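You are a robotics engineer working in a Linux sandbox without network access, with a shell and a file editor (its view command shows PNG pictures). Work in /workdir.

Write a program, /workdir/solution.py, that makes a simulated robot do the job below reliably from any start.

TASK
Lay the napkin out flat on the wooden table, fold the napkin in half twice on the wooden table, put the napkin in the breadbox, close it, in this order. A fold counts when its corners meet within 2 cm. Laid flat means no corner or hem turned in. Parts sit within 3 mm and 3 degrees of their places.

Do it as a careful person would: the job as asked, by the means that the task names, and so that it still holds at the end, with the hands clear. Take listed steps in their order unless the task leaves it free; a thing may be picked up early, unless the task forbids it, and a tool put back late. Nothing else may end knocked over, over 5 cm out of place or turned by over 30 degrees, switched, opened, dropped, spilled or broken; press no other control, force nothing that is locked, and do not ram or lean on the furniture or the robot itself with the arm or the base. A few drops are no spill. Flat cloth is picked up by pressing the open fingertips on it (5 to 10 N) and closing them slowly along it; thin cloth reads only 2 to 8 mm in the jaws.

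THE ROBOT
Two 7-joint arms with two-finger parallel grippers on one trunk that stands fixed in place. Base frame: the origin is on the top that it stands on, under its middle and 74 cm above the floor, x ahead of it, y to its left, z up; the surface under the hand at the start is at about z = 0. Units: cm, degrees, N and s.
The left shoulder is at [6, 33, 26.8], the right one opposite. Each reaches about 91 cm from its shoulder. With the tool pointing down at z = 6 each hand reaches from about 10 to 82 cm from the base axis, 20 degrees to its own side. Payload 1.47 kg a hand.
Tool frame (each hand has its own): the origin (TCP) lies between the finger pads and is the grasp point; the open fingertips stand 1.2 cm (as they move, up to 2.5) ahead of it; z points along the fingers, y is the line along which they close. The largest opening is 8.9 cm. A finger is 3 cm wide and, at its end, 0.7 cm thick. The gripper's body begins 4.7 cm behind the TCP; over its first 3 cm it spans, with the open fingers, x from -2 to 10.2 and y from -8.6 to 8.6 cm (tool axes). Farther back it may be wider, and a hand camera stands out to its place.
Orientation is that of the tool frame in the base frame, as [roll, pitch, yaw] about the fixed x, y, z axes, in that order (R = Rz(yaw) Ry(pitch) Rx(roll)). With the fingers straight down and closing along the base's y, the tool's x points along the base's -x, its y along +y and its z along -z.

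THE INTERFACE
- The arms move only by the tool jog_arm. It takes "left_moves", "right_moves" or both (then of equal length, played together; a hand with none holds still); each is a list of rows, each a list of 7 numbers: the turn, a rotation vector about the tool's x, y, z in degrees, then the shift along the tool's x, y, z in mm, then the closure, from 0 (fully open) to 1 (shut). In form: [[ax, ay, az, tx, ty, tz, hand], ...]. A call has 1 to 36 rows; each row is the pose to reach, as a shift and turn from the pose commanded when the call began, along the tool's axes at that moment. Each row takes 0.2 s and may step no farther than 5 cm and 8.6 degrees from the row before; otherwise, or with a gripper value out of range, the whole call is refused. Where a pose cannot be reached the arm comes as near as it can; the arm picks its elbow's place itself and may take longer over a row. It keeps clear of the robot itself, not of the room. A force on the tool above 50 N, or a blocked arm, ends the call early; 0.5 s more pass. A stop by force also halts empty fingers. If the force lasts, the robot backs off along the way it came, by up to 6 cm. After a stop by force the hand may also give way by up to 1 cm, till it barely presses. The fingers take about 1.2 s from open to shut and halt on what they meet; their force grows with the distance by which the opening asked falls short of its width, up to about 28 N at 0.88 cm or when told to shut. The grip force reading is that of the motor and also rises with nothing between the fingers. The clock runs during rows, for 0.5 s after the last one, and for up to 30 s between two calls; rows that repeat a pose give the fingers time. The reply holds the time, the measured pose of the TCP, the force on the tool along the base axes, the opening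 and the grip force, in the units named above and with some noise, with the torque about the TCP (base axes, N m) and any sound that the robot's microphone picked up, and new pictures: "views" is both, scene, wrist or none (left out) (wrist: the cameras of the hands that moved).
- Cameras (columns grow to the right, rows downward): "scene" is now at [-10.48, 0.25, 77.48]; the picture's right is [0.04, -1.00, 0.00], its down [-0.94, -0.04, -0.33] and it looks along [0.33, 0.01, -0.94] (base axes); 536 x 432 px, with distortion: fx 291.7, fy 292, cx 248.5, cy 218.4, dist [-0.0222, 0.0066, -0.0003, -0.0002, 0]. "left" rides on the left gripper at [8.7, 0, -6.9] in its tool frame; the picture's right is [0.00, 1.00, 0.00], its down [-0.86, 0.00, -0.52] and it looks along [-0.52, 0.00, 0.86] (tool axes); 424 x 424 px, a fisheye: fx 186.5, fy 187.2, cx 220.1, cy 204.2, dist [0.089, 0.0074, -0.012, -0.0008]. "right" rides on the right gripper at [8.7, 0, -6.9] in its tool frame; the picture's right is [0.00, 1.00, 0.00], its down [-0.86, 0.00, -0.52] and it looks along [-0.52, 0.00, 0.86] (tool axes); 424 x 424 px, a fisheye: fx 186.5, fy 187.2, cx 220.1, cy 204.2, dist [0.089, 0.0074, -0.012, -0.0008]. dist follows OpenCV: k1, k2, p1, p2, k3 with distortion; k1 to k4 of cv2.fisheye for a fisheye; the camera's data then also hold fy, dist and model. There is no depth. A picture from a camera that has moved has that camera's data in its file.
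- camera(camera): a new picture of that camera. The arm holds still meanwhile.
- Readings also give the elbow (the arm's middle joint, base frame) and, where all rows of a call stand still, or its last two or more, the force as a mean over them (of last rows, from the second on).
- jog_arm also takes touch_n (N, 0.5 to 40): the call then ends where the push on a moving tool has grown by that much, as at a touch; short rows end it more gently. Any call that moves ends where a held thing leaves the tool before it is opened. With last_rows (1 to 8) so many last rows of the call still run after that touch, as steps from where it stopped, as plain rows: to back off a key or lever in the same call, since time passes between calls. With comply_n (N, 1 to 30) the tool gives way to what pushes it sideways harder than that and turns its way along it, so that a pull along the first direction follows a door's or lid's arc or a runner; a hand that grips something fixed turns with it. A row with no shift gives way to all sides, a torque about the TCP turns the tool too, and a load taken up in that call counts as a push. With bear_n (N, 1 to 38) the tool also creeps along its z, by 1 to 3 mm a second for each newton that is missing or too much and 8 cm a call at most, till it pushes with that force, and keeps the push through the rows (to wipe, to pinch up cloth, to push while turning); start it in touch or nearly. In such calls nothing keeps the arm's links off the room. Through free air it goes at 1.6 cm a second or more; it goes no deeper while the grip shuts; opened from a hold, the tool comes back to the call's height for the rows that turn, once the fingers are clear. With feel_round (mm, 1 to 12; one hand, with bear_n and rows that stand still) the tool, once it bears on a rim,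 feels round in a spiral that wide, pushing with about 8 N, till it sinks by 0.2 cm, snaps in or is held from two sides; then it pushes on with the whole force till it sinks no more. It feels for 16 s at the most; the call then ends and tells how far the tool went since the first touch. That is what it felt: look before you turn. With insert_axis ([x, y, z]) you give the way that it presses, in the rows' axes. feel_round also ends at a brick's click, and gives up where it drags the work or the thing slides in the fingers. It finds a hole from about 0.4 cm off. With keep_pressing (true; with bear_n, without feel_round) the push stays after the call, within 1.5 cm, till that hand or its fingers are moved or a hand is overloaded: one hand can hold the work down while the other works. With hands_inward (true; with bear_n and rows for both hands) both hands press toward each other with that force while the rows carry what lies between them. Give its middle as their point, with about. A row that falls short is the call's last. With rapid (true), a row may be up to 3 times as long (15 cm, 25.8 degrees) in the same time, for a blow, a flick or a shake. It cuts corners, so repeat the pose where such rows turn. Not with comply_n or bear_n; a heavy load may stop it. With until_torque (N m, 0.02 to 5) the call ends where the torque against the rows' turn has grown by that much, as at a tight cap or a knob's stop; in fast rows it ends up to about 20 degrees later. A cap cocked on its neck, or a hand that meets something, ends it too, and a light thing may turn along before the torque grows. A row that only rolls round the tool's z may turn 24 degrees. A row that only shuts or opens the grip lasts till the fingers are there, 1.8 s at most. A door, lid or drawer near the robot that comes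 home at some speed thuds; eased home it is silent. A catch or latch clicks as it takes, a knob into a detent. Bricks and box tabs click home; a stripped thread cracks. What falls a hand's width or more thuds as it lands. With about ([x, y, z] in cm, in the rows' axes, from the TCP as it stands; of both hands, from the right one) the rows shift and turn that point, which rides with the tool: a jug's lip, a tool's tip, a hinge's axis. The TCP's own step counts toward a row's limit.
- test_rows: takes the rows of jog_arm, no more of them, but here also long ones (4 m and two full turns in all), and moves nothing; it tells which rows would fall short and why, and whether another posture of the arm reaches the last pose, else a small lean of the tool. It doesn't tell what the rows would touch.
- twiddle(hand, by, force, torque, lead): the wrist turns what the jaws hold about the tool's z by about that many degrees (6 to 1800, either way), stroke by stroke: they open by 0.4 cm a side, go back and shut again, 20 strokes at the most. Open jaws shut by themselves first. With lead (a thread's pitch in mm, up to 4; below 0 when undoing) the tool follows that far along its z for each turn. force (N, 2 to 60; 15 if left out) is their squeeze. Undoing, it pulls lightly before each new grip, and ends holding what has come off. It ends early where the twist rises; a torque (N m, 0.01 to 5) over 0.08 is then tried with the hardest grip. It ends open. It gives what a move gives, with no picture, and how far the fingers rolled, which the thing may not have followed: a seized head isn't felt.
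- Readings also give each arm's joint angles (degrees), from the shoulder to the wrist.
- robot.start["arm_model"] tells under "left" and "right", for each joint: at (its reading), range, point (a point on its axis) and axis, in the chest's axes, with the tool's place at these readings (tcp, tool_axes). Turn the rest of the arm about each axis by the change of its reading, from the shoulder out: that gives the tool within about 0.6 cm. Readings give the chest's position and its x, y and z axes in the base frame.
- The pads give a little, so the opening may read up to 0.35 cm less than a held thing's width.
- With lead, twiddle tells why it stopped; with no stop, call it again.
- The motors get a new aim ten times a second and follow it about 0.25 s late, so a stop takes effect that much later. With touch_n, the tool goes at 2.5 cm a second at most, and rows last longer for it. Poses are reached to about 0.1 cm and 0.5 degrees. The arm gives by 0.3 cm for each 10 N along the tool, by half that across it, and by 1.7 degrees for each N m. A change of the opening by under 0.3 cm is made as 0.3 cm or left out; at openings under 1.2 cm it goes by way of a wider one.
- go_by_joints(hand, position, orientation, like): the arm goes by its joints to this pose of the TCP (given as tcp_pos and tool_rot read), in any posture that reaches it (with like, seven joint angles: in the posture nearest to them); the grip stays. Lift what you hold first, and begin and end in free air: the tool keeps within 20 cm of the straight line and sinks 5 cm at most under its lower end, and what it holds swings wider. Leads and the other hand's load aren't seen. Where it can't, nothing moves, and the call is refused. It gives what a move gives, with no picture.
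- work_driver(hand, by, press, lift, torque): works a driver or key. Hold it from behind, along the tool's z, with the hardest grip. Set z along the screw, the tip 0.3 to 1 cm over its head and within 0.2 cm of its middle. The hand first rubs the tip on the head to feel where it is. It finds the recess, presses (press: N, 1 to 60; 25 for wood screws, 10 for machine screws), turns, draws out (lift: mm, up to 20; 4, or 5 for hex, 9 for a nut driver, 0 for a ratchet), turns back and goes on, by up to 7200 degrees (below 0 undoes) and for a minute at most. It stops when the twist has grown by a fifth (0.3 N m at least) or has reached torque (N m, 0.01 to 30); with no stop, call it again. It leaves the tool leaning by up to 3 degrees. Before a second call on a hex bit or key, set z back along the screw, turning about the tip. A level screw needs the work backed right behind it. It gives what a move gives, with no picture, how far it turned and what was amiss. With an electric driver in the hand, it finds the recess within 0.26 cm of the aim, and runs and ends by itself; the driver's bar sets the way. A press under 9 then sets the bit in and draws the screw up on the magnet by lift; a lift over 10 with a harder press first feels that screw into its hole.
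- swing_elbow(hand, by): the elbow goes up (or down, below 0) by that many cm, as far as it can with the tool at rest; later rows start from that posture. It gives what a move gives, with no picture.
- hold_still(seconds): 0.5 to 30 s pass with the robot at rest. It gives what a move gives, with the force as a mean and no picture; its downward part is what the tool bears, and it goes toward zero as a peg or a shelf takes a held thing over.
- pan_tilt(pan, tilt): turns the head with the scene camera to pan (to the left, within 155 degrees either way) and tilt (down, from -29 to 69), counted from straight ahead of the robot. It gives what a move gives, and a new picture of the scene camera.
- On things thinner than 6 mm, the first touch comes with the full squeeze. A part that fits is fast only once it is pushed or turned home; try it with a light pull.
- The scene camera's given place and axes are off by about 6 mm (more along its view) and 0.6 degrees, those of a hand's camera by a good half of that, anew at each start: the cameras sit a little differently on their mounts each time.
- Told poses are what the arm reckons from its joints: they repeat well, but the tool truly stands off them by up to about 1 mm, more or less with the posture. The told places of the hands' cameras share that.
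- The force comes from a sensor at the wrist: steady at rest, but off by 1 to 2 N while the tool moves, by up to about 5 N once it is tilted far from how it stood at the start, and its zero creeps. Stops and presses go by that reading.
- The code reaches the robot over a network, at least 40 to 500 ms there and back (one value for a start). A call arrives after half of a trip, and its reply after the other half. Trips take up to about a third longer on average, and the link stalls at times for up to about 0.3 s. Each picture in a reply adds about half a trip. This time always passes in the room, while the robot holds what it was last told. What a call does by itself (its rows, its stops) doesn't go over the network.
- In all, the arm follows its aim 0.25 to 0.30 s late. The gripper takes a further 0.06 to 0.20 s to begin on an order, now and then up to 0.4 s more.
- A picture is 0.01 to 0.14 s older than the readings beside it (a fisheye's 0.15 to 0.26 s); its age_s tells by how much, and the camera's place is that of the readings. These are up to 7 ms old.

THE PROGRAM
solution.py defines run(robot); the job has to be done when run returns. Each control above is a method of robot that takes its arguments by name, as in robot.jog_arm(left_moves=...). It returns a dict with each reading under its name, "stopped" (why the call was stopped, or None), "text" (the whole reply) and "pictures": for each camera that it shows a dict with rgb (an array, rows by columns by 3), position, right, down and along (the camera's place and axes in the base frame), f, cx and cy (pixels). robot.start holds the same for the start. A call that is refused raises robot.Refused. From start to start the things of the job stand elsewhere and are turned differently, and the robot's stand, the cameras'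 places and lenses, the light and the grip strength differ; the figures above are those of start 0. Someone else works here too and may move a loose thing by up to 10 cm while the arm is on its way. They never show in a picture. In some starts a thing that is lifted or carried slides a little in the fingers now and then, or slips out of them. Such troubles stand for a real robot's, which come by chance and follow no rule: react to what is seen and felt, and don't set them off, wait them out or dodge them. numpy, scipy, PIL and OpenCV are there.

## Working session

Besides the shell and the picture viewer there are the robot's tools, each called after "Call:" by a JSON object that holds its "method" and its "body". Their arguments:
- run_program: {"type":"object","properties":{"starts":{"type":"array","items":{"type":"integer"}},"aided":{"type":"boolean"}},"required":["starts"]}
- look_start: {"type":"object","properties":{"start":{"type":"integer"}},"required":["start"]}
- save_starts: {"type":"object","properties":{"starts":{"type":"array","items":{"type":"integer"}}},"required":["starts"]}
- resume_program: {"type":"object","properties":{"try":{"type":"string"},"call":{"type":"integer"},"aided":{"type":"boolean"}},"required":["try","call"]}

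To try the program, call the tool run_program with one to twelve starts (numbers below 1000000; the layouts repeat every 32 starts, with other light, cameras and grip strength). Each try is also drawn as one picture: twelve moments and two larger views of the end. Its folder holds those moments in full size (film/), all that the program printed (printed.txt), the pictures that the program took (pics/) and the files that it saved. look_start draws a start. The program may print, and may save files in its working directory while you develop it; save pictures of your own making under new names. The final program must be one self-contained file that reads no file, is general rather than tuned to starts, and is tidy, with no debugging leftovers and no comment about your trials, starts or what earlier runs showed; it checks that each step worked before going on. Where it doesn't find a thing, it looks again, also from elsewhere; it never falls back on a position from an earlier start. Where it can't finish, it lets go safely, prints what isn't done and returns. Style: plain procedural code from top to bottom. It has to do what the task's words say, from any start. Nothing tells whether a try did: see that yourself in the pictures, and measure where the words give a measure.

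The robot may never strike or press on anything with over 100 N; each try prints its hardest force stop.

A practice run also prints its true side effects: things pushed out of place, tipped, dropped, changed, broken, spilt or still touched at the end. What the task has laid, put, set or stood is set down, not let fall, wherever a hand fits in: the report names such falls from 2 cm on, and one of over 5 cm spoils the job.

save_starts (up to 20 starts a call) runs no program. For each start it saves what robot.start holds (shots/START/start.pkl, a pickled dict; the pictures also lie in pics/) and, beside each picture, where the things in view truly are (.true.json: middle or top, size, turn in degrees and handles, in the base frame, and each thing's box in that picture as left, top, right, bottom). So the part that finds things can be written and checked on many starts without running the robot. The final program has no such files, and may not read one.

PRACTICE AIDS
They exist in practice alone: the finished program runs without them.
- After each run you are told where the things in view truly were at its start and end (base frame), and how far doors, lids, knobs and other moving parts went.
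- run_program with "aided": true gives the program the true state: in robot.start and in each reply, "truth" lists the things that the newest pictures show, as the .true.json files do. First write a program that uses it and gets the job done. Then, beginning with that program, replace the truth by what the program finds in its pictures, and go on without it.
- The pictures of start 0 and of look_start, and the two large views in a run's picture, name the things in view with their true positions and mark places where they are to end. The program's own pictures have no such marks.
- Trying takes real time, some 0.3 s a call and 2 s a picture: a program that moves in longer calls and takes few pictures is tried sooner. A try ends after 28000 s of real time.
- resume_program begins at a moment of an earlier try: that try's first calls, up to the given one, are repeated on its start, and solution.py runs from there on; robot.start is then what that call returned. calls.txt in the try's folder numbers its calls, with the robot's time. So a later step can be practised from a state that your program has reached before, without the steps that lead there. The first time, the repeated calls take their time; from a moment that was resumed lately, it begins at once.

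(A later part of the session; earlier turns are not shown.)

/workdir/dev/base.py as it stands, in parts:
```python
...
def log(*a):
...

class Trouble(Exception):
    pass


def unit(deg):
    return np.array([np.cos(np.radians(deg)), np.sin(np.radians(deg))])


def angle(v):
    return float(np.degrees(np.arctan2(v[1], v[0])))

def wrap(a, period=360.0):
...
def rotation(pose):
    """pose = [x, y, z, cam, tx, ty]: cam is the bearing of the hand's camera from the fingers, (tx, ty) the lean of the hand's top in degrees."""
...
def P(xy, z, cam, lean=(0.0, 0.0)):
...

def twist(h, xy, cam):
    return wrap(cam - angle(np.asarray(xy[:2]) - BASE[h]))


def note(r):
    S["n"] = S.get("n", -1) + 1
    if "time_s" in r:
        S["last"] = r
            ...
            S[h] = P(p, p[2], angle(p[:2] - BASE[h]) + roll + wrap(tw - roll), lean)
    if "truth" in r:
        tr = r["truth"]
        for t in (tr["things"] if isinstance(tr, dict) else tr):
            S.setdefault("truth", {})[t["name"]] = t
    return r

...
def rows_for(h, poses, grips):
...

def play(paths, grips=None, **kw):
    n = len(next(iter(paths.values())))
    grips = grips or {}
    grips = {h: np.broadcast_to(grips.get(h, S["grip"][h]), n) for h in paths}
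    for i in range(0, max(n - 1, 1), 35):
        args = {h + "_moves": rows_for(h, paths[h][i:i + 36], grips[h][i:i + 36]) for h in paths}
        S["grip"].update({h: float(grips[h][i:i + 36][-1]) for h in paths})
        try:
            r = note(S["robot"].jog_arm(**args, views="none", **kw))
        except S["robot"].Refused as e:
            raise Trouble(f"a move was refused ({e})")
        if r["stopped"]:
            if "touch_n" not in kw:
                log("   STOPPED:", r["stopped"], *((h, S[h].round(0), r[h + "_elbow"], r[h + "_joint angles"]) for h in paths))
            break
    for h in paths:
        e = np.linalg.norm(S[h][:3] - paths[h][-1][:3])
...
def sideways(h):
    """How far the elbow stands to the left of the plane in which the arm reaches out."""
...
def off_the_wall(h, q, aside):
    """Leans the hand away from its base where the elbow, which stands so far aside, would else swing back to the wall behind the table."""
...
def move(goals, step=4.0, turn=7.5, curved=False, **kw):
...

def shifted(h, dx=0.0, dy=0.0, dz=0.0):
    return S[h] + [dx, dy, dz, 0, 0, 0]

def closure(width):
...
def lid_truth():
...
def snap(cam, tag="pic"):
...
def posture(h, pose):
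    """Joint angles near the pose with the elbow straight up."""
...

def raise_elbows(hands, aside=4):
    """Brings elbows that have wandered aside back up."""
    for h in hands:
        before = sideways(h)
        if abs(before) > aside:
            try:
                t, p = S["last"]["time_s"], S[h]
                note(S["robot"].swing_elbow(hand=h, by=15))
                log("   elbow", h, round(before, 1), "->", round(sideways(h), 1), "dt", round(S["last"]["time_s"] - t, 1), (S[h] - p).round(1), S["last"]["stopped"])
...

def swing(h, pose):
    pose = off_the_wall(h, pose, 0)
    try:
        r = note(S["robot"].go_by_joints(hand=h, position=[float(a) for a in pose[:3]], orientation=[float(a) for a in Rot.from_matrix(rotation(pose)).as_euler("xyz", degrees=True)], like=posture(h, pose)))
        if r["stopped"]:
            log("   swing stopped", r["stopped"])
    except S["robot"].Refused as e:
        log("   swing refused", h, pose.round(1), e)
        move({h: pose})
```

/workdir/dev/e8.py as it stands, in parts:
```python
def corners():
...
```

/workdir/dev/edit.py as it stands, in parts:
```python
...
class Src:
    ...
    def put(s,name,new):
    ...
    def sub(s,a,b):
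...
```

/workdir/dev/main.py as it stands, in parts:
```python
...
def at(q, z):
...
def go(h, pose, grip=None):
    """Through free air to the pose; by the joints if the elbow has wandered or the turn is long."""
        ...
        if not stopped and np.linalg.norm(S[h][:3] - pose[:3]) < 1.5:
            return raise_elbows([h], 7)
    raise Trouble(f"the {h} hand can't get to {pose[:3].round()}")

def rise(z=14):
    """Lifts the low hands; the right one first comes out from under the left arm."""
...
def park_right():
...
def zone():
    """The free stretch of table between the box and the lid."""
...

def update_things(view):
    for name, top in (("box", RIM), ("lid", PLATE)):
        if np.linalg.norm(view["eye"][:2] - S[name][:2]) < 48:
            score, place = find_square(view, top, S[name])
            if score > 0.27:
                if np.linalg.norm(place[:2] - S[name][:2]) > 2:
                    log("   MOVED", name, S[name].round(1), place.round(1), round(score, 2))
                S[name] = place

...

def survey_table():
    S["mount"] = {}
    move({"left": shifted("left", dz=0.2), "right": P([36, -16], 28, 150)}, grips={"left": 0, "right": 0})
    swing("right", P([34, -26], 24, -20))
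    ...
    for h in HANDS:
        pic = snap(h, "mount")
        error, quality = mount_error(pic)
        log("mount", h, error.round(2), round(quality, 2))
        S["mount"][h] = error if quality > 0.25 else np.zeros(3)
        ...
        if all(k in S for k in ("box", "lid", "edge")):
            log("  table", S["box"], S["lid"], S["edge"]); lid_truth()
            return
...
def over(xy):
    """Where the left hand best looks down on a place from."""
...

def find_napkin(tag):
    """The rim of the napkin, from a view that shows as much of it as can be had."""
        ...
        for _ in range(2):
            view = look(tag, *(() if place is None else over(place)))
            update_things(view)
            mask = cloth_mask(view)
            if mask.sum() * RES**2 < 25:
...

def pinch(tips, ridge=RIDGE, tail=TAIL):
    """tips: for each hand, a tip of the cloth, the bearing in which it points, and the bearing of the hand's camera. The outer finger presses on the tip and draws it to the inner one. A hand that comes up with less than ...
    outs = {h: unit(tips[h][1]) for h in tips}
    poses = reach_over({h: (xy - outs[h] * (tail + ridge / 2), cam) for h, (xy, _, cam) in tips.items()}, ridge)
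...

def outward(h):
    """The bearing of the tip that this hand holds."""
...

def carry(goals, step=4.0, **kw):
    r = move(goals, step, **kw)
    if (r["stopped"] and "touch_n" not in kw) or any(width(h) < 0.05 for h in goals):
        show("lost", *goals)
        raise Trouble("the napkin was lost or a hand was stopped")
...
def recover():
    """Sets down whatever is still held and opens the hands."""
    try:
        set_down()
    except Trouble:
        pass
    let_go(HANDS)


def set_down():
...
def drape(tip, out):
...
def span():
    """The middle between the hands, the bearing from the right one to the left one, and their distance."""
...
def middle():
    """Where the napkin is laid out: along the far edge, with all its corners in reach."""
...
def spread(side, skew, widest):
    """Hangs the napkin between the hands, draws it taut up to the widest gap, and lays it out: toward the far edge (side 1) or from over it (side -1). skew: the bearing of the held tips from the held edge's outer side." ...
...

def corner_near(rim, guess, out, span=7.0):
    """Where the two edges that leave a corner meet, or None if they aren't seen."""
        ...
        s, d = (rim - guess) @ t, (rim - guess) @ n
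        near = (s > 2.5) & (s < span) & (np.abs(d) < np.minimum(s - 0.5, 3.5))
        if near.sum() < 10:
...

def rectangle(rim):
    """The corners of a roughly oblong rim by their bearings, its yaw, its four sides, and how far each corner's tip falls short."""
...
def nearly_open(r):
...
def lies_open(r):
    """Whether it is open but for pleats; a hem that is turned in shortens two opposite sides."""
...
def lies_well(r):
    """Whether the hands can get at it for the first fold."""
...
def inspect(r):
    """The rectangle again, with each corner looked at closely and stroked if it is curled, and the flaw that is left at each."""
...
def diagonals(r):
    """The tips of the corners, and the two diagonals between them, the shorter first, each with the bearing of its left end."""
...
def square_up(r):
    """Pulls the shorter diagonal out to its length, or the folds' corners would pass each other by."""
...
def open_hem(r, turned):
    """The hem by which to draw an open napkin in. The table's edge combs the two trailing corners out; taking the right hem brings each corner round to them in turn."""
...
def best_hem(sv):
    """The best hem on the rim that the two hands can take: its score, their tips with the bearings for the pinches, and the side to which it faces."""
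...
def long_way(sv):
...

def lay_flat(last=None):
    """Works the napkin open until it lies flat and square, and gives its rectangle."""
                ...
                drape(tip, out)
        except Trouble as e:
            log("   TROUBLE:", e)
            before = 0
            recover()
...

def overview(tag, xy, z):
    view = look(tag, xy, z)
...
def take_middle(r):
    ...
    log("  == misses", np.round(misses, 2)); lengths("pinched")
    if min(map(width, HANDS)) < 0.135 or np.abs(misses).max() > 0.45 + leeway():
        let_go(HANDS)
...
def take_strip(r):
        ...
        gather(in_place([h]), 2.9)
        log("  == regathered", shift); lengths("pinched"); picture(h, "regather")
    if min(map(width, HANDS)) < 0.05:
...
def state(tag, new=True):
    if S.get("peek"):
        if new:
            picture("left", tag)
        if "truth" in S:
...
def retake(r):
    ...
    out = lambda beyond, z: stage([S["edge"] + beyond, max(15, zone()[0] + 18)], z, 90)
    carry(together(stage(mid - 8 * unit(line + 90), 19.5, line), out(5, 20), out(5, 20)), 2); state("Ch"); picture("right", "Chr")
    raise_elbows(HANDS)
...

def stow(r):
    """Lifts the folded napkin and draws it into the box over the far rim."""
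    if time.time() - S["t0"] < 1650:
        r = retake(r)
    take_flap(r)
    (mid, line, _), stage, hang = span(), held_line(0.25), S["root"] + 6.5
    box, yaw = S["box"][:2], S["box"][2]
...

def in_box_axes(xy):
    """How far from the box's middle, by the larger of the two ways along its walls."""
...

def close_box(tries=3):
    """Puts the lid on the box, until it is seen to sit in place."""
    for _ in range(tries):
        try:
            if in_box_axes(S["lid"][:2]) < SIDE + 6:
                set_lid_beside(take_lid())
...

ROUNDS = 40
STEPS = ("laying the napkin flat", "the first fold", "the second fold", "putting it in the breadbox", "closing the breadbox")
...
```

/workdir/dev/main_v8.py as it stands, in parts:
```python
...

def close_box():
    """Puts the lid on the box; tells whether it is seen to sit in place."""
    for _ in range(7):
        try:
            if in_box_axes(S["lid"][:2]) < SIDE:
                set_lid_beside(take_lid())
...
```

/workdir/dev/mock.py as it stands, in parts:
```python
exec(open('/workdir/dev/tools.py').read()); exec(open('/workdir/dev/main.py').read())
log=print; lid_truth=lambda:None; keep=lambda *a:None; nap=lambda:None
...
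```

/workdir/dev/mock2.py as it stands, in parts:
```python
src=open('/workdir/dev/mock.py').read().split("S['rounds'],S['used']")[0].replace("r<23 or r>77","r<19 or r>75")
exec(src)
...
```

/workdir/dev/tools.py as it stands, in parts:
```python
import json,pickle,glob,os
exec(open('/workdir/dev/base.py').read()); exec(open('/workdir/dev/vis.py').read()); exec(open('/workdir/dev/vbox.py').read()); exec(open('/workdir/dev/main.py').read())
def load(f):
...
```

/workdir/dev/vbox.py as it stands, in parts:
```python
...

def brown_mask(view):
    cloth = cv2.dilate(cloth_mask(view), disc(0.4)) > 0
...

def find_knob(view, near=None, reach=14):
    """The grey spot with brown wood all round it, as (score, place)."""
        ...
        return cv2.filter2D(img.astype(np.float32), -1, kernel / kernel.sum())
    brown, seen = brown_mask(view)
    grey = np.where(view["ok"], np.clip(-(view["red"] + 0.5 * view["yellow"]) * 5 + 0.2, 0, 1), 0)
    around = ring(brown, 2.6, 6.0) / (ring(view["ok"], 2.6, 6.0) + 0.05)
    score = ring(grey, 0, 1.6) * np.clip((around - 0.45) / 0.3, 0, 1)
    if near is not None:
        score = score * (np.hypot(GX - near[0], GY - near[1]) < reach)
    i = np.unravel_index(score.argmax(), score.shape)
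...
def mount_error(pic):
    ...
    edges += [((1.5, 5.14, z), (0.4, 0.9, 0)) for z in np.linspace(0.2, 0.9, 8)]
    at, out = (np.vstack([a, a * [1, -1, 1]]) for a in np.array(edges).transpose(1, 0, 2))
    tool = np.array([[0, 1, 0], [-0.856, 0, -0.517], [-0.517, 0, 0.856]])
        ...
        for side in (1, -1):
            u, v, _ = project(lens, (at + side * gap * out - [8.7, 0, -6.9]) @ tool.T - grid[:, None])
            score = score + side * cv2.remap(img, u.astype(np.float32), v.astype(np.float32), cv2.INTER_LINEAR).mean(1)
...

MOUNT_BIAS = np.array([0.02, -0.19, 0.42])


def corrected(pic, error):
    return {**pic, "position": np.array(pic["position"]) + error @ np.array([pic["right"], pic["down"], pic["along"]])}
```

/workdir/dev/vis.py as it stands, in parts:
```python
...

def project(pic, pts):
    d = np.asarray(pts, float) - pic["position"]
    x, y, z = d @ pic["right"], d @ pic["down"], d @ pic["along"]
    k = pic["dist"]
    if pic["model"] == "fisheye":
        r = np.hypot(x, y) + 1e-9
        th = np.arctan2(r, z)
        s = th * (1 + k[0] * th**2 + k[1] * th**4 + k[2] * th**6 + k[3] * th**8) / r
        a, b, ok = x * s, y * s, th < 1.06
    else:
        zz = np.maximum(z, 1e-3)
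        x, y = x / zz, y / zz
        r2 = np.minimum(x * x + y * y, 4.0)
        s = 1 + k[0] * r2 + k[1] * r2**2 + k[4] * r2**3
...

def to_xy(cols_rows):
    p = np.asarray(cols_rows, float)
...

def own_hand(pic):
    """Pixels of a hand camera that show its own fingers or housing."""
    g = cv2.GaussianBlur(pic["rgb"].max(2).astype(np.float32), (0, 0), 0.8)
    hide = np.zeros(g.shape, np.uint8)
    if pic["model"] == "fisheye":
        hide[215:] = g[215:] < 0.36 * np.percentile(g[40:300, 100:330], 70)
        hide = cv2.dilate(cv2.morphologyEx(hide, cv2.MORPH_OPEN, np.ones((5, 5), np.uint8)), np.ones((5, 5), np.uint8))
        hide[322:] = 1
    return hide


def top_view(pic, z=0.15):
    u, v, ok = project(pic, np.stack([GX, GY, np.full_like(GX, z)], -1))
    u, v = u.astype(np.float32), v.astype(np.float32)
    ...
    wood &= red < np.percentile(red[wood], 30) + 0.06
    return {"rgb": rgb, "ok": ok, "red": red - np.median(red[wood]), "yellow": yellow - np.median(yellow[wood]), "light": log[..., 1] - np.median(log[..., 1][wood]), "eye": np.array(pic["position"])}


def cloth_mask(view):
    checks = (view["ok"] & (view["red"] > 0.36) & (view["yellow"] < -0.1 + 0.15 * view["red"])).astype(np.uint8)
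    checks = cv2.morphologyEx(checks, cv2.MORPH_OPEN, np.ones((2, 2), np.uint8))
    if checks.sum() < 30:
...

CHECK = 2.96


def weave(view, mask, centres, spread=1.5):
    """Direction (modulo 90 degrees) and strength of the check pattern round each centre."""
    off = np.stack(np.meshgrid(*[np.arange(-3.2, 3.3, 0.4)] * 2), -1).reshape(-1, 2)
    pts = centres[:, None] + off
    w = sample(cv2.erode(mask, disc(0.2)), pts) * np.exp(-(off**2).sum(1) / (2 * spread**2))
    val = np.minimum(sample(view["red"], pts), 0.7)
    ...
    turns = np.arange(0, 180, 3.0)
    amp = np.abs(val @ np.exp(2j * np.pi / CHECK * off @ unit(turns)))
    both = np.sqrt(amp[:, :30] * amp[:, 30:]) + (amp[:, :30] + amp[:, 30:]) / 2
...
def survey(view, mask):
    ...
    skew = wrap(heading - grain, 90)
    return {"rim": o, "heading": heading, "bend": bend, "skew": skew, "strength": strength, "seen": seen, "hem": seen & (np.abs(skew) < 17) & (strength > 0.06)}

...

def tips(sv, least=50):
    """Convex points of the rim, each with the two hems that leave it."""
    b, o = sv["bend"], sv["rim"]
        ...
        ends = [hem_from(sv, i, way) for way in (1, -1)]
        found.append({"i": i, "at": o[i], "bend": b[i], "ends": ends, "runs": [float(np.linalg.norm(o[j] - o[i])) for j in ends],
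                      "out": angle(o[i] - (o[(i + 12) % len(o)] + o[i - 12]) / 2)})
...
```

```bash
cd /workdir/dev; python /tmp/cal.py 2>/dev/null | head -0; cd /workdir; python /tmp/cal.py | grep "^Ae" | cut -c1-110; cat dev/mock2.py | head -70
cat > /workdir/dev/tidy.py <<'EOF'
import ast, re, io, tokenize, builtins, sys
sys.path.insert(0, '/workdir/dev')
from edit import Src
parts = {}
DEBUG = {'log', 'show', 'nap', 'lid_truth', 'state', 'lengths', 'keep'}

def strip_debug(t):
    lines = t.split('\n')
    cuts = [n for n in ast.walk(ast.parse(t)) if isinstance(n, ast.Expr) and isinstance(n.value, ast.Call) and isinstance(n.value.func, ast.Name) and n.value.func.id in DEBUG]
    for n in sorted(cuts, key=lambda n: (-n.lineno, -n.col_offset)):
        assert n.lineno == n.end_lineno
        l = lines[n.lineno - 1]
        head, tail = l[:n.col_offset], l[n.end_col_offset:]
        if head.strip():
            lines[n.lineno - 1] = head.rstrip('; ') + tail
        elif tail.strip():
            lines[n.lineno - 1] = head + tail.lstrip('; ')
        else:
            lines[n.lineno - 1] = None
    return '\n'.join(l for l in lines if l is not None)

# ---- base
s = Src('/workdir/dev/base.py')
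s.t = s.t[s.t.index('class Trouble'):]
s.sub('class Trouble(Exception):\n    pass\n', 'class Trouble(Exception):\n    """A step did not work."""\n\n\n# A picture in which nothing can be made out ends in one of the last three.\nMISHAPS = (Trouble, ValueError, IndexError, cv2.error)\n\n\n# Poses and moves\n')
for f in ('show', 'nap', 'lid_truth', 'snap', 'keep', 'begin'):
    s.put(f, '')
s.sub('def note(r):\n    S["n"] = S.get("n", -1) + 1\n', 'def note(r):\n    """Keeps the readings of a reply, and each hand\'s pose."""\n')
s.t = re.sub(r'    if "truth" in r:\n.*?\n    return r\n', '    return r\n', s.t, 1, re.S)
s.put('play', '''
def play(paths, grips=None, **kw):
    """Runs each hand through its poses, one row for each, in as many calls as that takes."""
    n = len(next(iter(paths.values())))
    grips = {h: np.broadcast_to((grips or {}).get(h, S["grip"][h]), n) for h in paths}
    for i in range(0, max(n - 1, 1), 35):
        args = {h + "_moves": rows_for(h, paths[h][i:i + 36], grips[h][i:i + 36]) for h in paths}
        S["grip"].update({h: float(grips[h][i:i + 36][-1]) for h in paths})
        try:
            r = note(S["robot"].jog_arm(**args, views="none", **kw))
        except S["robot"].Refused as e:
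            raise Trouble(f"a move was refused ({e})")
        if r["stopped"]:
            break
    return r
''')
s.put('raise_elbows', '''
def raise_elbows(hands, aside=4):
    """Brings elbows that have wandered aside back up, where the arm can."""
    for h in hands:
        if abs(sideways(h)) > aside:
            with suppress(S["robot"].Refused):
                note(S["robot"].swing_elbow(hand=h, by=15))
''')
s.put('swing', '''
def swing(h, pose):
    """To the pose by the joints, with the elbow up; along a line if that is refused."""
    pose = off_the_wall(h, pose, 0)
    turn = Rot.from_matrix(rotation(pose)).as_euler("xyz", degrees=True)
    try:
        note(S["robot"].go_by_joints(hand=h, position=pose[:3].tolist(), orientation=turn.tolist(), like=posture(h, pose)))
    except S["robot"].Refused:
        move({h: pose})
''')
s.sub('def twist(h, xy, cam):\n', 'def twist(h, xy, cam):\n    """The wrist\'s roll that gives the camera this bearing here."""\n')
s.sub('def shifted(h, dx=0.0, dy=0.0, dz=0.0):\n    return S[h] + [dx, dy, dz, 0, 0, 0]', 'def shifted(h, dy=0.0, dz=0.0):\n    return S[h] + [0, dy, dz, 0, 0, 0]')
base = strip_debug(s.t)

# ---- vision
s = Src('/workdir/dev/vis.py')
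s.t = '# Finding the napkin in a picture\n\n\n' + s.t[s.t.index('def project'):]
s.sub('CHECK = 2.96\n\n\n', '')
s.t = re.sub(r'(?<![.\w])log(?=\[| =)', 'logs', s.t)
a, b = s.t.index('def project'), s.t.index('def to_xy')
s.t = s.t[:a] + '''def project(pic, pts):
    """The columns and rows of points in a hand camera's picture, and which of them it shows."""
    d = np.asarray(pts, float) - pic["position"]
    x, y, z = d @ pic["right"], d @ pic["down"], d @ pic["along"]
    k, r = pic["dist"], np.hypot(x, y) + 1e-9
    th = np.arctan2(r, z)
    s = th * (1 + k[0] * th**2 + k[1] * th**4 + k[2] * th**6 + k[3] * th**8) / r
    u, v = pic["f"] * (x * s) + pic["cx"], pic["fy"] * (y * s) + pic["cy"]
    h, w = pic["rgb"].shape[:2]
    return u, v, (th < 1.06) & (u > 1) & (u < w - 2) & (v > 1) & (v < h - 2)


''' + s.t[b:]
s.put('own_hand', '''
def own_hand(pic):
    """Pixels of a hand camera that show its own fingers or housing."""
    g = cv2.GaussianBlur(pic["rgb"].max(2).astype(np.float32), (0, 0), 0.8)
    hide, kernel = np.zeros(g.shape, np.uint8), np.ones((5, 5), np.uint8)
    hide[215:] = g[215:] < 0.36 * np.percentile(g[40:300, 100:330], 70)
    hide = cv2.dilate(cv2.morphologyEx(hide, cv2.MORPH_OPEN, kernel), kernel)
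    hide[322:] = 1
    return hide
''')
s.sub('def top_view(pic, z=0.15):\n', 'def top_view(pic, z):\n    """The picture as a map of the plane at this height, its colours counted from those of the table\'s wood."""\n')
s.sub('return {"rgb": rgb, "ok": ok,', 'return {"ok": ok,')
s.sub('def cloth_mask(view):\n', 'def cloth_mask(view):\n    """The red checks and the white between them, as one patch."""\n')
s.sub('"skew": skew, "strength": strength, ', '')
s.sub('"ends": ends, ', '')
s.sub('def tips(sv, least=50):\n    """Convex points of the rim, each with the two hems that leave it."""', 'def tips(sv, least):\n    """Convex points of the rim, each with the lengths of the two hems that leave it."""')
s.t = s.t.replace('    off = np.stack', '    around = np.stack').replace('None] + off', 'None] + around').replace('(off**2)', '(around**2)').replace('CHECK * off @', 'CHECK * around @')
vis = s.t.rstrip('\n') + '\n\n\n'

s = Src('/workdir/dev/vbox.py')
s.t = '# Finding the box, its lid and the table\'s edge\n\n\n' + s.t[s.t.index('def brown_mask'):]
s.sub('MOUNT_BIAS = np.array([0.02, -0.19, 0.42])\n\n\n', '')
s.sub('def find_knob(view, near=None, reach=14):', 'def find_knob(view, near, reach):')
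s.sub('    if near is not None:\n        score = score * (', '    score = score * (')
s.sub('    brown, seen = brown_mask(view)\n', '    brown = brown_mask(view)[0]\n')
s.t = s.t.replace('    at, out = (np.vstack', '    spots, out = (np.vstack').replace('(at + side * gap', '(spots + side * gap')
vbox = s.t.rstrip('\n') + '\n\n\n'

# ---- main
s = Src('/workdir/dev/main.py')
s.t = '# Getting about and looking\n\n\n' + s.t[s.t.index('def at('):s.t.index('ROUNDS = 40')]
for f in ('lengths', 'state', 'retake'):
    s.put(f, '')
s.put('picture', '''
def picture(h):
    return corrected(note(S["robot"].camera(camera=h))["pictures"][h], S["mount"][h])
''')
s.sub('''                if np.linalg.norm(place[:2] - S[name][:2]) > 2:
                    log("   MOVED", name, S[name].round(1), place.round(1), round(score, 2))
''', '')
s.sub('def update_things(view):\n', 'def update_things(view):\n    """Follows the box and the lid, in case they have been moved."""\n')
s.put('look', '''
def look(xy=None, z=27, cam=0):
    """The table from above this place, with the right hand out of the way."""
    rise()
    park_right()
    go("left", P([37, zone()[0] + 20] if xy is None else xy, z, cam), 0)
    view = top_view(picture("left"), 0.4)
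    update_things(view)
    return view
''')
s.sub('def survey_table():\n    S["mount"] = {}\n', 'def survey_table():\n    """Finds how the hand cameras sit, then the box, the lid and the table\'s far edge."""\n')
s.sub('        pic = snap(h, "mount")\n        error, quality = mount_error(pic)\n', '        error, quality = mount_error(picture(h))\n')
s.sub('def find_napkin(tag):', 'def find_napkin():')
s.sub('            view = look(tag, *(() if place is None else over(place)))\n            update_things(view)\n', '            view = look() if place is None else look(*over(place))\n')
s.put('overview', '''
def overview(xy, z):
    view = look(xy, z)
    return {**rectangle(outline(cloth_mask(view))), "view": view}
''')
s.t = s.t.replace('; picture(h, "regather")', '').replace('; picture("right", "Chr")', '').replace('    if S.get("peek"):\n        picture("right", "Cr")\n', '')
s.sub('    if time.time() - S["t0"] < 1650:\n        r = retake(r)\n    take_flap(r)\n', '    take_packet(r)\n')
s.t = re.sub(r'picture\((h|"left"), (f?"[^"]*"|name)\)', r'picture(\1)', s.t)
s.t = re.sub(r'overview\("\w+", ', 'overview(', s.t)
s.sub('    r = overview([36, end[1] - 3], 26); state("Ae", False)\n    return r\n', '    return overview([36, end[1] - 3], 26)\n')
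s.sub('    pic = picture("left"); state("Ce", False); lid_truth()\n    return rectangle(outline(cloth_mask(top_view(pic, 1.0))))', '    return rectangle(outline(cloth_mask(top_view(picture("left"), 1.0))))')
s.sub('def carry(goals, step=4.0, **kw):\n    r = move(goals, step, **kw)\n', 'def carry(goals, step=4.0, **kw):\n    """A move after which the hands must still hold something."""\n    r = move(goals, step, **kw)\n')
s.sub('    try:\n        set_down()\n    except Trouble:\n        pass\n', '    with suppress(Trouble):\n        set_down()\n')
s.sub('0.45 + leeway():', '0.45 + leeway(FOLDS_STRICT):')
s.sub('def close_box(tries=3):', 'def close_box():')
s.sub('    for _ in range(tries):\n        try:\n            if in_box', '    for _ in range(7):\n        try:\n            if in_box')
s.sub('        except Trouble as e:\n            log("   TROUBLE:", e)\n            if S["grip"]', '        except MISHAPS:\n            if S["grip"]')
s.sub('def rectangle(rim):', 'def rectangle(rim):')
s.sub('def corner_near(rim, guess, out, span=7.0):', 'def corner_near(rim, guess, out, reach=7.0):')
s.sub('(s < span)', '(s < reach)')
s.sub('def pinch(tips, ridge=RIDGE, tail=TAIL):\n    """tips: for', 'def pinch(ends, ridge=RIDGE, tail=TAIL):\n    """ends: for')
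a, b = s.t.index('    outs = {h: unit(tips[h][1])'), s.t.index('def outward')
s.t = s.t[:a] + re.sub(r'\btips\b', 'ends', s.t[a:b]) + s.t[b:]
s.put('lay_flat', '''
def lies_square(r, ease):
    _, (least, _), (most, _) = diagonals(r)
    return least > max(46.75, most - 0.8) - ease / 2


def full_size(r, ease):
    """Whether no hem is turned in and no pleat is left."""
    sides = r["sides"]
    return min(sides.min() + 0.35, (sides[:2] + sides[2:]).min() / 2) > 33.25 - ease


def lay_flat(folded):
    """Works the napkin open until it lies flat and square, and gives its rectangle. A folded one is first hung from one hand."""
    last, before = ("spread", np.inf) if folded else (None, 0)
    pulls, ease, mishaps = 0, 0.0, 0
    while spent() < 1:
        try:
            if zone()[1] < middle()[1] + 20 and (last or zone()[1] - zone()[0] < 46):
                push_lid_aside()
            sv = find_napkin()
            r = rectangle(sv["rim"])
            turned = [c for c, short in r["short"].items() if short > 1.6]
            if lies_open(r) and lies_well(r):
                r, flaws = inspect(r)
                ease = min(max(ease, leeway(0.5) / 5), 0.6)
                turned = [c for c in CORNERS if flaws[c] > 0.97 + ease / 3]
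                if not turned and lies_square(r, ease) and full_size(r, ease):
                    return r
                if not turned and not lies_square(r, ease) and pulls < 2:
                    pulls += 1
                    square_up(r)
                    continue
                ease += 0.12
            merit, hem, side = best_hem(sv)
            ends = long_way(sv) if last == "drape" else None
            pair = open_hem(r, turned) if nearly_open(r) else None
            gaining = last != "spread" or r["area"] > min(before + 40, 950)
            if pair:
                last, before, pulls, S["side"] = "spread", 0, 0, -1
                take(pair)
                spread(-1, SKEW, TAUT)
            elif hem and gaining and r["area"] > (340 if last else 450) and merit > (0.58 if ends else 0.45):
                last, before, S["side"] = "spread", r["area"], side
                take(hem)
                spread(side, SKEW, TAUT)
            elif ends:
                last, S["side"] = "long", 0
                take(ends)
                spread(-1, 90, min(span()[2] + 5, 38))
            else:
                last = "drape"
                drape(*best_tip(sv))
            mishaps = 0
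        except MISHAPS:
            before, mishaps = 0, mishaps + 1
            if mishaps > 11:
                raise
            recover()
    raise Trouble("the time ran out before the napkin lay flat")
''')
s.sub('def stow(r):', '''def take_packet(r):
    """Takes the folded napkin, and tries again after a miss that has left it as it was."""
    for last in (False, False, True):
        try:
            return take_flap(r)
        except Trouble:
            recover()
            r = rectangle(find_napkin()["rim"])
            if last or packet_flaw(r) > leeway(FOLDS_STRICT):
                raise


def stow(r):''')
for head, name in (('Handling cloth', 'surface'), ('Laying the napkin flat', 'cam_for'), ('Folding it and putting it in the box', 'overview'), ('The lid', 'in_box_axes')):
    s.sub('def %s(' % name, '# %s\n\n\ndef %s(' % (head, name))
main = strip_debug(s.t).rstrip('\n') + '''


# The job


def spent():
    """The share of the time allowed that has gone."""
    return (time.time() - S["began"]) / PATIENCE


def leeway(strict_until):
    """How many cm a check overlooks: none while there is time to begin anew, then more and more."""
    return 8 * max(0.0, spent() - strict_until)


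def strip_flaw(r):
    """By how many cm the once folded napkin is outside its limits; not over 0 for a good fold."""
    if abs(r["yaw"] + SLANT) > 10:
        return np.inf
    across, along = r["sides"][[0, 2]], r["sides"][[1, 3]]
    return max(np.abs(across - 17).max() - 0.82, np.abs(along - 34.1).max() - 0.9, r["dent"] - 1.1)


def packet_flaw(r, most=1.3):
    """The same for the twice folded napkin. Its layers stand out by about half of the distance between its corners."""
    if abs(r["yaw"]) > 25:
        return np.inf
    fanned = np.linalg.norm(np.maximum(r["sides"][2:] - 17.1, 0)) + max(0, r["short"][-45] - 0.5)
    return max(np.abs(r["sides"] - 17).max() - 1.3, r["dent"] - 1.6, fanned - most)


def stowed_flaw(r):
    """The same for the napkin in the box, none of which may lie on the rim."""
    inside = in_box_axes(np.array(list(r["corners"].values()))).max() < SIDE / 2 - 0.2
    return packet_flaw(r, 1.0) if inside else np.inf


def fold_and_stow():
    """Does the steps in their order and checks each; a fold that came out badly is opened and made anew."""
    steps = ((fold_once, strip_flaw, FOLDS_STRICT), (fold_again, packet_flaw, FOLDS_STRICT), (stow, stowed_flaw, STOW_STRICT))
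    folded = False
    while S["done"] < 4:
        S["done"], S["poor"] = 0, []
        r = lay_flat(folded)
        S["done"], folded = 1, True
        try:
            for step, flaw, strict_until in steps:
                r = step(r)
                if flaw(r) > leeway(strict_until):
                    break
                if flaw(r) > 0:
                    S["poor"].append(STEPS[S["done"]])
                S["done"] += 1
        except MISHAPS:
            recover()


def run(robot):
    S.clear()
    S.update(robot=robot, began=time.time(), done=0, poor=[], used=[], out={}, mount={h: np.zeros(3) for h in HANDS})
    S["grip"] = {h: closure(robot.start[h + "_grip_width"]) for h in HANDS}
    note(robot.start)
    try:
        survey_table()
        fold_and_stow()
        close_box()
    except MISHAPS as e:
        print(f"Stopped: {e}. Not done: {', '.join(STEPS[S['done']:])}.")
    if S["poor"]:
        print(f"The napkin's corners may be over 2 cm apart after: {', '.join(S['poor'])}.")
    try:
        recover()
        rise(18)
    except MISHAPS as e:
        print(f"The hands may not be clear: {e}.")
'''
head = '''"""Lays the napkin out flat, folds it in half twice, puts it in the breadbox and sets the lid on.

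Everything is seen with the hand cameras. Lengths are in cm, angles in degrees, both in the base frame; a bearing is
counted from x toward y.
"""
import time
from contextlib import suppress

import cv2
import numpy as np
from scipy.spatial.transform import Rotation as Rot

STEPS = ("laying the napkin flat", "the first fold", "the second fold", "putting it in the breadbox", "closing the breadbox")
PATIENCE = 23000  # seconds by the clock after which the napkin is not laid out anew
FOLDS_STRICT, STOW_STRICT = 0.75, 0.35  # shares of that time for which the checks overlook nothing

HANDS = ("left", "right")
SIDES = (("left", 1), ("right", -1))
BASE = {"left": np.array([6.0, 33.0]), "right": np.array([6.0, -33.0])}
NEAR = 23.0  # closer to its base than this, a hand has to lean

CLOTH, CHECK = 33.6, 2.96  # the napkin's side, and the period of its checks
CORNERS = (45, 135, -135, -45)  # its corners by their bearings
TAIL, RIDGE = 0.7, 3.7  # a pinch leaves so much of a tip free and gathers so much cloth
BITE = TAIL + RIDGE
SKEW, TAUT = 50, 27.3  # the bearing of the held tips, and the gap between the hands, with a hem drawn taut
SLANT = 34  # the turn with which the first fold is laid down
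SIDE, RIM, PLATE, KNOB = 24.0, 5.0, 1.2, 3.0  # the box's side and height, the lid's height, and its knob's above it

MOUNT_BIAS = np.array([0.02, -0.19, 0.42])  # what mount_error measures for a camera that sits as told
HELD_BIAS = np.array([-0.08, 0.1, 0.0])  # what fit_square adds to the place of a lid that is held

RES = 0.2  # the cell of the table's map
X0, X1, Y0, Y1 = -24.0, 72.0, -50.0, 100.0
GX, GY = np.meshgrid(np.arange(X1, X0, -RES), np.arange(Y1, Y0, -RES), indexing="ij")

S = {}  # what is known so far: the robot, its last readings, each hand's pose, and the places of the things


'''
text = head + base.rstrip('\n') + '\n\n\n' + vis + vbox + main
text = re.sub(r'\n{4,}', '\n\n\n', text)
open('/workdir/dev/unwrapped.py', 'w').write(text)

# ---- wrap long lines
import textwrap
W = 132
def wrap_line(l):
    ind = len(l) - len(l.lstrip())
    if len(l) <= W:
        return [l]
    if l.strip().startswith('"""'):
        return textwrap.wrap(l.strip(), W - 4, initial_indent=' ' * ind, subsequent_indent=' ' * ind)
    def breaks(l):
        toks = []
        try:
            for t in tokenize.generate_tokens(io.StringIO(l).readline):
                toks.append(t)
        except tokenize.TokenError:
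            pass
        out, stack, infor, fs = [], [], [False], 0
        for i, t in enumerate(toks):
            name = tokenize.tok_name[t.type]
            fs += (name == 'FSTRING_START') - (name == 'FSTRING_END')
            if fs:
                continue
            c = t.start[1]
            if i and l[c - 1:c] == ' ' and c > ind:
                p = toks[i - 1].string
                cost = None
                if t.string == 'for' and stack: cost = 0
                elif t.string in ('if', 'or'): cost = 1
                elif t.string == 'and': cost = 1.5
                elif p == ',' and not infor[-1]: cost = 2
                elif t.string in ('+', '-') and l[c + 1] == ' ': cost = 4
                elif t.string in ('*', '/', '&', '|'): cost = 5
                if cost is not None:
                    out.append((c, len(stack), cost, stack[-1] + 1 if stack else None))
            if t.string == 'for': infor[-1] = True
            if t.string == 'in': infor[-1] = False
            if t.type == tokenize.OP and t.string in '([{':
                stack.append(c); infor.append(False)
            elif t.type == tokenize.OP and t.string in ')]}' and stack:
                stack.pop(); infor.pop()
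        return out
    if any(d == 0 and cost <= 1.5 for _, d, cost, _ in breaks(l)):
        m = re.match(r'(\s*(?:return |elif |if |[\w\[\]", ]+ = ))(.*?)(:?)$', l)
        if m:
            l = m[1] + '(' + m[2] + ')' + m[3]
    bs = [b for b in breaks(l) if b[1] > 0]
    rows, start, pad, shift = [], 0, 0, {}
    starts = [(0, 0)]
    while pad + len(l) - start > W:
        def col(c):
            s0, p0 = max(x for x in starts if x[0] <= c)
            return p0 + c - s0
        ok = [b for b in bs if b[0] > start + 15 and pad + b[0] - start <= W + 1]
        if not ok:
            break
        indent = lambda b: col(b[3]) if col(b[3]) < 60 else ind + 8
        b = min(ok, key=lambda b: 6 * b[1] + b[2] + 5 * (indent(b) + len(l) - b[0] > W) - 0.03 * (b[0] - start))
        rows.append(' ' * pad + l[start:b[0]].rstrip())
        start, pad = b[0], indent(b)
        starts.append((start, pad))
    return rows + [' ' * pad + l[start:]]
out = '\n'.join(r for l in text.split('\n') for r in wrap_line(l))
def shape(t):
    tree = ast.parse(t)
    for n in ast.walk(tree):
        if isinstance(n, ast.Expr) and isinstance(n.value, ast.Constant):
            n.value.value = ''
    return ast.dump(tree)
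assert shape(out) == shape(text)
open('/workdir/dev/final.py', 'w').write(out)

# ---- undefined and unused names
import symtable
top = symtable.symtable(out, 'f', 'exec')
defined = {x.get_name() for x in top.get_symbols() if x.is_assigned() or x.is_imported() or x.is_namespace()}
used = set()
def walk(t):
    for x in t.get_symbols():
        if x.is_referenced() and (x.is_global() or t is top):
            used.add(x.get_name())
    for c in t.get_children():
        walk(c)
walk(top)
print('undefined', used - defined - set(dir(builtins)), 'unused', defined - used)
for f in ast.parse(out).body:
    if isinstance(f, ast.FunctionDef):
        st = {n.id for n in ast.walk(f) if isinstance(n, ast.Name) and isinstance(n.ctx, ast.Store)} | {a.arg for a in f.args.args}
        ld = {n.id for n in ast.walk(f) if isinstance(n, ast.Name) and isinstance(n.ctx, ast.Load)}
        if st - ld - {'_'}:
            print('unused local', f.name, st - ld - {'_'})
print(len(out.split('\n')), 'lines; long:', [len(l) for l in out.split('\n') if len(l) > W])
EOF
python /workdir/dev/tidy.py
```

```text
Ae 053_start0   true [0.6 1.1]  [17.  34.2 17.2 34.4] [0.4 0.  0.  0.4] area 585 dent 0.5
Ae 054_start0   true [0.8 0.9]  [16.7 34.3 17.1 34.4] [0.7 0.8 0.1 0.3] area 580 dent 0.5
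Ae 054_start12  true [ 0.6 10. ]  [17.  34.  15.5 34. ] [0.6 0.7 0.  0.3] area 554 dent 0.5
Ae 054_start14  true [1.1 1.4]  [17.3 33.9 17.  34.1] [ 0.6 -0.   0.3  0.4] area 582 dent 0.5
Ae 054_start15  true [1.5 9.4]  [16.  33.7 16.7 34. ] [0.3 0.  0.7 0.8] area 556 dent 0.6
Ae 054_start16  true [0.4 0.7]  [16.8 34.3 17.  34.5] [0.5 0.7 0.2 0.5] area 577 dent 0.6
Ae 054_start18  true [0.9 2.1]  [17.2 34.1 16.7 34.3] [0.8 0.4 0.4 0.7] area 574 dent 0.5
Ae 054_start21  true [2.2 3.6]  [16.2 34.5 18.3 35. ] [0.7 0.2 0.5 1.4] area 601 dent 1.3
Ae 054_start8   true [0.6 0.9]  [17.2 34.2 17.2 34.3] [ 0.7  0.9 -0.1  0.7] area 588 dent 0.7
Ae 055_start0   true [0.4 0.7]  [16.9 33.9 17.3 34.2] [ 0.5  0.2 -0.   0.5] area 580 dent 0.4
Ae 057_start13  true [1.7 1.8]  [17.  34.7 16.9 35.1] [1.2 1.1 0.1 0.5] area 587 dent 1.4
Ae 057_start20  true [0.7 1.4]  [16.4 34.  15.6 34.2] [0.9 0.  0.3 0.2] area 559 dent 0.6
Ae 057_start22  true [2.4 3.6]  [17.8 34.1 18.5 34.7] [ 0.7 -0.1  0.5  1.2] area 622 dent 1.0
Ae 057_start33  true [1.7 2.7]  [17.8 34.2 18.2 34.7] [ 0.6 -0.   0.3  1.1] area 617 dent 1.0
Ae 057_start39  true [1.6 2.1]  [17.2 34.2 16.7 34.5] [ 0.7 -0.2  0.4  0.3] area 585 dent 0.4
Ae 057_start56  true [1.3 1.5]  [16.7 34.6 16.9 34.7] [1.1 0.6 0.  0.6] area 581 dent 0.7
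Ae 057_start58  true [0.7 3.9]  [17.1 33.8 17.6 34.4] [0.7 0.4 0.4 1.6] area 582 dent 1.5
Ae 058_start0   true [0.8 1.7]  [17.  34.1 17.  34.6] [1.2 0.4 0.  0.5] area 582 dent 0.8
Ae 058_start15  true [0.6 1.5]  [16.9 33.5 17.1 34. ] [0.5 0.1 0.6 0.5] area 571 dent 0.7
Ae 058_start16  true [1.4 1.7]  [17.1 33.8 16.9 34.6] [0.9 0.3 0.3 0.4] area 582 dent 0.6
Ae 058_start21  true [2.  2.1]  [16.7 34.3 17.1 35.2] [0.8 0.5 0.3 1.1] area 581 dent 1.0
Ae 058_start22  true [0.6 1. ]  [17.  33.6 17.2 34.2] [0.7 0.3 0.4 0.4] area 576 dent 0.8
Ae 058_start33  true [0.5 1.1]  [15.7 34.1 17.2 34.5] [0.3 0.3 0.1 0.5] area 567 dent 0.5
Ae 058_start39  true [0.4 1.1]  [16.6 34.2 15.8 34.6] [ 0.7  0.9 -0.4  0.5] area 561 dent 0.6
Ae 058_start56  true [0.6 0.8]  [17.1 33.5 16.9 34. ] [ 0.5  0.3 -0.1  0.8] area 573 dent 0.6
Ae 059_start33  true [2.1 2.3]  [17.  34.2 17.2 34.9] [ 1.  -0.1  0.9  1.4] area 586 dent 1.2
Ae 059_start8   true [0.3 0.5]  [17.2 33.5 16.9 33.9] [ 0.4  0.2 -0.   0.6] area 572 dent 0.7
src=open('/workdir/dev/mock.py').read().split("S['rounds'],S['used']")[0].replace("r<23 or r>77","r<19 or r>75")
exec(src)
S.update(mount={h:np.zeros(3) for h in HANDS},rounds=7,used=[],out={})
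def table(xe,by,ly=68):
    S.update(edge=xe,box=np.array([xe-16,by,0.]),lid=np.array([xe-15,ly,0.])); print('=======',xe,by,middle())
def square(c,yaw=0,a=16.8,b=16.8):
    R=np.array([unit(yaw),unit(yaw+90)]).T
    return {'corners':{o:np.array(c)+R@(np.sign(unit(o))*[a,b]) for o in (45,135,-135,-45)},'yaw':yaw,'short':{o:0.4 for o in (45,135,-135,-45)}}
show=lambda tag,*hs: print('  ',tag,*[(S[h].round(0).tolist(),round(m.tw[h])) for h in hs])
find_again=lambda tag,t,o:t

if __name__=='__main__':
  for xe,by in ((54.3,-14),(59.3,-9)):
    table(xe,by)
    for way,sk in ((0,{"left": 68, "right": 45}),(180,{"left": 45, "right": 68})):
        take_side(square(middle()),way,sk); spread(sk); unpinch(HANDS)
    fold_once(square(middle()))
    fold_again(square([xe-21,by+12+15.4],0,16.8,8.4))
undefined set() unused {'run'}
1547 lines; long: []
/workdir/dev/tidy.py:29: DeprecationWarning: 'count' is passed as positional argument
  s.t = re.sub(r'    if "truth" in r:\n.*?\n    return r\n', '    return r\n', s.t, 1, re.S)
```

```bash
cd /workdir; cat dev/mock.py | head -90; sed -n '1,60p' dev/final.py
```

```text
exec(open('/workdir/dev/tools.py').read()); exec(open('/workdir/dev/main.py').read())
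log=print; lid_truth=lambda:None; keep=lambda *a:None; nap=lambda:None
class Mock:
    class Refused(Exception): pass
    def __init__(s):
        s.p={'left':np.array([34.3,43.6,34.]),'right':np.array([38.5,7,33.])}; s.R={h:np.diag([-1.,1,-1]) for h in HANDS}; s.w={h:8.88 for h in HANDS}; s.t=0
        s.tw={h:twist(h,s.p[h],179.9) for h in HANDS}; s.pic=None; s.start=s.rep()
    def rep(s):
        r={'time_s':round(s.t,1),'stopped':None,'text':'','pictures':{h:s.pic for h in HANDS}}
        for h in HANDS:
            r[h+'_tcp_pos']=s.p[h].tolist(); r[h+'_tool_rot']=Rot.from_matrix(s.R[h]).as_euler('xyz',degrees=True).tolist(); r[h+'_grip_width']=max(s.w[h],0.2); r[h+'_grip_force']=0; r[h+'_force']=[0,0,0]; r[h+'_moment']=[0,0,0]
            r[h+'_elbow']=[*(BASE[h]+5*unit(angle(s.p[h][:2]-BASE[h]))),50]; r[h+'_joint angles']=[0,0,0,0,0,0,s.tw[h]*(1 if h=='left' else -1)]
        return r
    def track(s,h):
        s.tw[h]+=wrap(twist(h,s.p[h],angle(s.R[h][:2,0]))-s.tw[h])
        if abs(s.tw[h])>165: print('  !!twist',h,round(s.tw[h]),s.p[h].round(1))
        r=np.linalg.norm(s.p[h][:2]-BASE[h])
        if r<23 or r>77: print('  !!radius',h,r.round(1),s.p[h].round(1))
    def jog_arm(s,left_moves=None,right_moves=None,**kw):
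        for h,rows in (('left',left_moves),('right',right_moves)):
            if rows is None: continue
            assert len(rows)<=36
            if len(rows)==36: print('  (36 rows)')
            p0,R0=s.p[h].copy(),s.R[h].copy()
            for r in rows:
                p=p0+R0@np.array(r[3:6])/10; R=R0@Rot.from_rotvec(r[:3],degrees=True).as_matrix()
                assert np.linalg.norm(p-s.p[h])<=5 and np.degrees(Rot.from_matrix(s.R[h].T@R).magnitude())<=8.6,(h,p,s.p[h],np.degrees(Rot.from_matrix(s.R[h].T@R).magnitude()))
                assert 0<=r[6]<=1
                s.p[h],s.R[h],s.w[h]=p,R,8.88*(1-r[6]); s.track(h)
            n=len(rows)
        s.t+=0.2*n+0.7
        return s.rep()
    def go_by_joints(s,hand,position,orientation,like):
        s.p[hand]=np.array(position); s.R[hand]=Rot.from_euler('xyz',orientation,degrees=True).as_matrix(); s.tw[hand]=twist(hand,s.p[hand],angle(s.R[hand][:2,0])); s.t+=3
        return s.rep()
    def swing_elbow(s,hand,by): return s.rep()
    def camera(s,camera): return s.rep()
    def hold_still(s,seconds): return s.rep()
m=Mock(); begin(m)
L=lambda f: pickle.load(open(sorted(glob.glob('/workdir/runs/'+f))[0],'rb'))
m.pic=L('014_start0/k*_zone.pkl')['pic']; S['box']=np.array([38.3,-14,0])
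S['rounds'],S['used']=7,[]
print(survey_table())
def rim(f):
    d=L(f); m.pic=d['pic']; tr=d['truth']
    S['box']=np.r_[tr['breadbox']['centre'][:2],0]; S['lid']=np.r_[tr['breadbox lid']['centre'][:2],0]; S['edge']=S['box'][0]+16
    print('=====',f,S['box'],S['lid'])
    return find_napkin('x')
if __name__=='__main__':
    for s in (0,1,5,8):
        sv=rim(f'006_start{s}/k*_heap.pkl'); t=best_tip(sv); print(t); drape(*t)
    sv=rim('006_start8/k*_laid1.pkl'); t=best_tip(sv); print(t); drape(*t)
    for f in ('006_start8/k*_flat.pkl','006_start5/k*_flat.pkl','006_start18/k*_flat.pkl','010_start8/k*_Bflat.pkl'):
        sv=rim(f); spread(*best_hem(sv))
    r=rectangle(rim('011_start8/k*_Aflat.pkl')['rim']); m.pic=L('012_start8/k*_Bflat.pkl')['pic']
    press_out(r,[-135,45]); r=fold_once(r); r=fold_again(r); r['corners']={45:np.array([45,25.]),135:np.array([28.5,25]),-135:np.array([28.5,8.]),-45:np.array([45,8.])}; stow(r)
"""Lays the napkin out flat, folds it in half twice, puts it in the breadbox and sets the lid on.

Everything is seen with the hand cameras. Lengths are in cm, angles in degrees, both in the base frame; a bearing is
counted from x toward y.
"""
import time
from contextlib import suppress

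import cv2
import numpy as np
from scipy.spatial.transform import Rotation as Rot

STEPS = ("laying the napkin flat", "the first fold", "the second fold", "putting it in the breadbox", "closing the breadbox")
PATIENCE = 23000  # seconds by the clock after which the napkin is not laid out anew
FOLDS_STRICT, STOW_STRICT = 0.75, 0.35  # shares of that time for which the checks overlook nothing

HANDS = ("left", "right")
SIDES = (("left", 1), ("right", -1))
BASE = {"left": np.array([6.0, 33.0]), "right": np.array([6.0, -33.0])}
NEAR = 23.0  # closer to its base than this, a hand has to lean

CLOTH, CHECK = 33.6, 2.96  # the napkin's side, and the period of its checks
CORNERS = (45, 135, -135, -45)  # its corners by their bearings
TAIL, RIDGE = 0.7, 3.7  # a pinch leaves so much of a tip free and gathers so much cloth
BITE = TAIL + RIDGE
SKEW, TAUT = 50, 27.3  # the bearing of the held tips, and the gap between the hands, with a hem drawn taut
SLANT = 34  # the turn with which the first fold is laid down
SIDE, RIM, PLATE, KNOB = 24.0, 5.0, 1.2, 3.0  # the box's side and height, the lid's height, and its knob's above it

MOUNT_BIAS = np.array([0.02, -0.19, 0.42])  # what mount_error measures for a camera that sits as told
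HELD_BIAS = np.array([-0.08, 0.1, 0.0])  # what fit_square adds to the place of a lid that is held

RES = 0.2  # the cell of the table's map
X0, X1, Y0, Y1 = -24.0, 72.0, -50.0, 100.0
GX, GY = np.meshgrid(np.arange(X1, X0, -RES), np.arange(Y1, Y0, -RES), indexing="ij")

S = {}  # what is known so far: the robot, its last readings, each hand's pose, and the places of the things


class Trouble(Exception):
    """A step did not work."""


# A picture in which nothing can be made out ends in one of the last three.
MISHAPS = (Trouble, ValueError, IndexError, cv2.error)


# Poses and moves


def unit(deg):
    return np.array([np.cos(np.radians(deg)), np.sin(np.radians(deg))])


def angle(v):
    return float(np.degrees(np.arctan2(v[1], v[0])))


def wrap(a, period=360.0):
    return (a + period / 2) % period - period / 2
```

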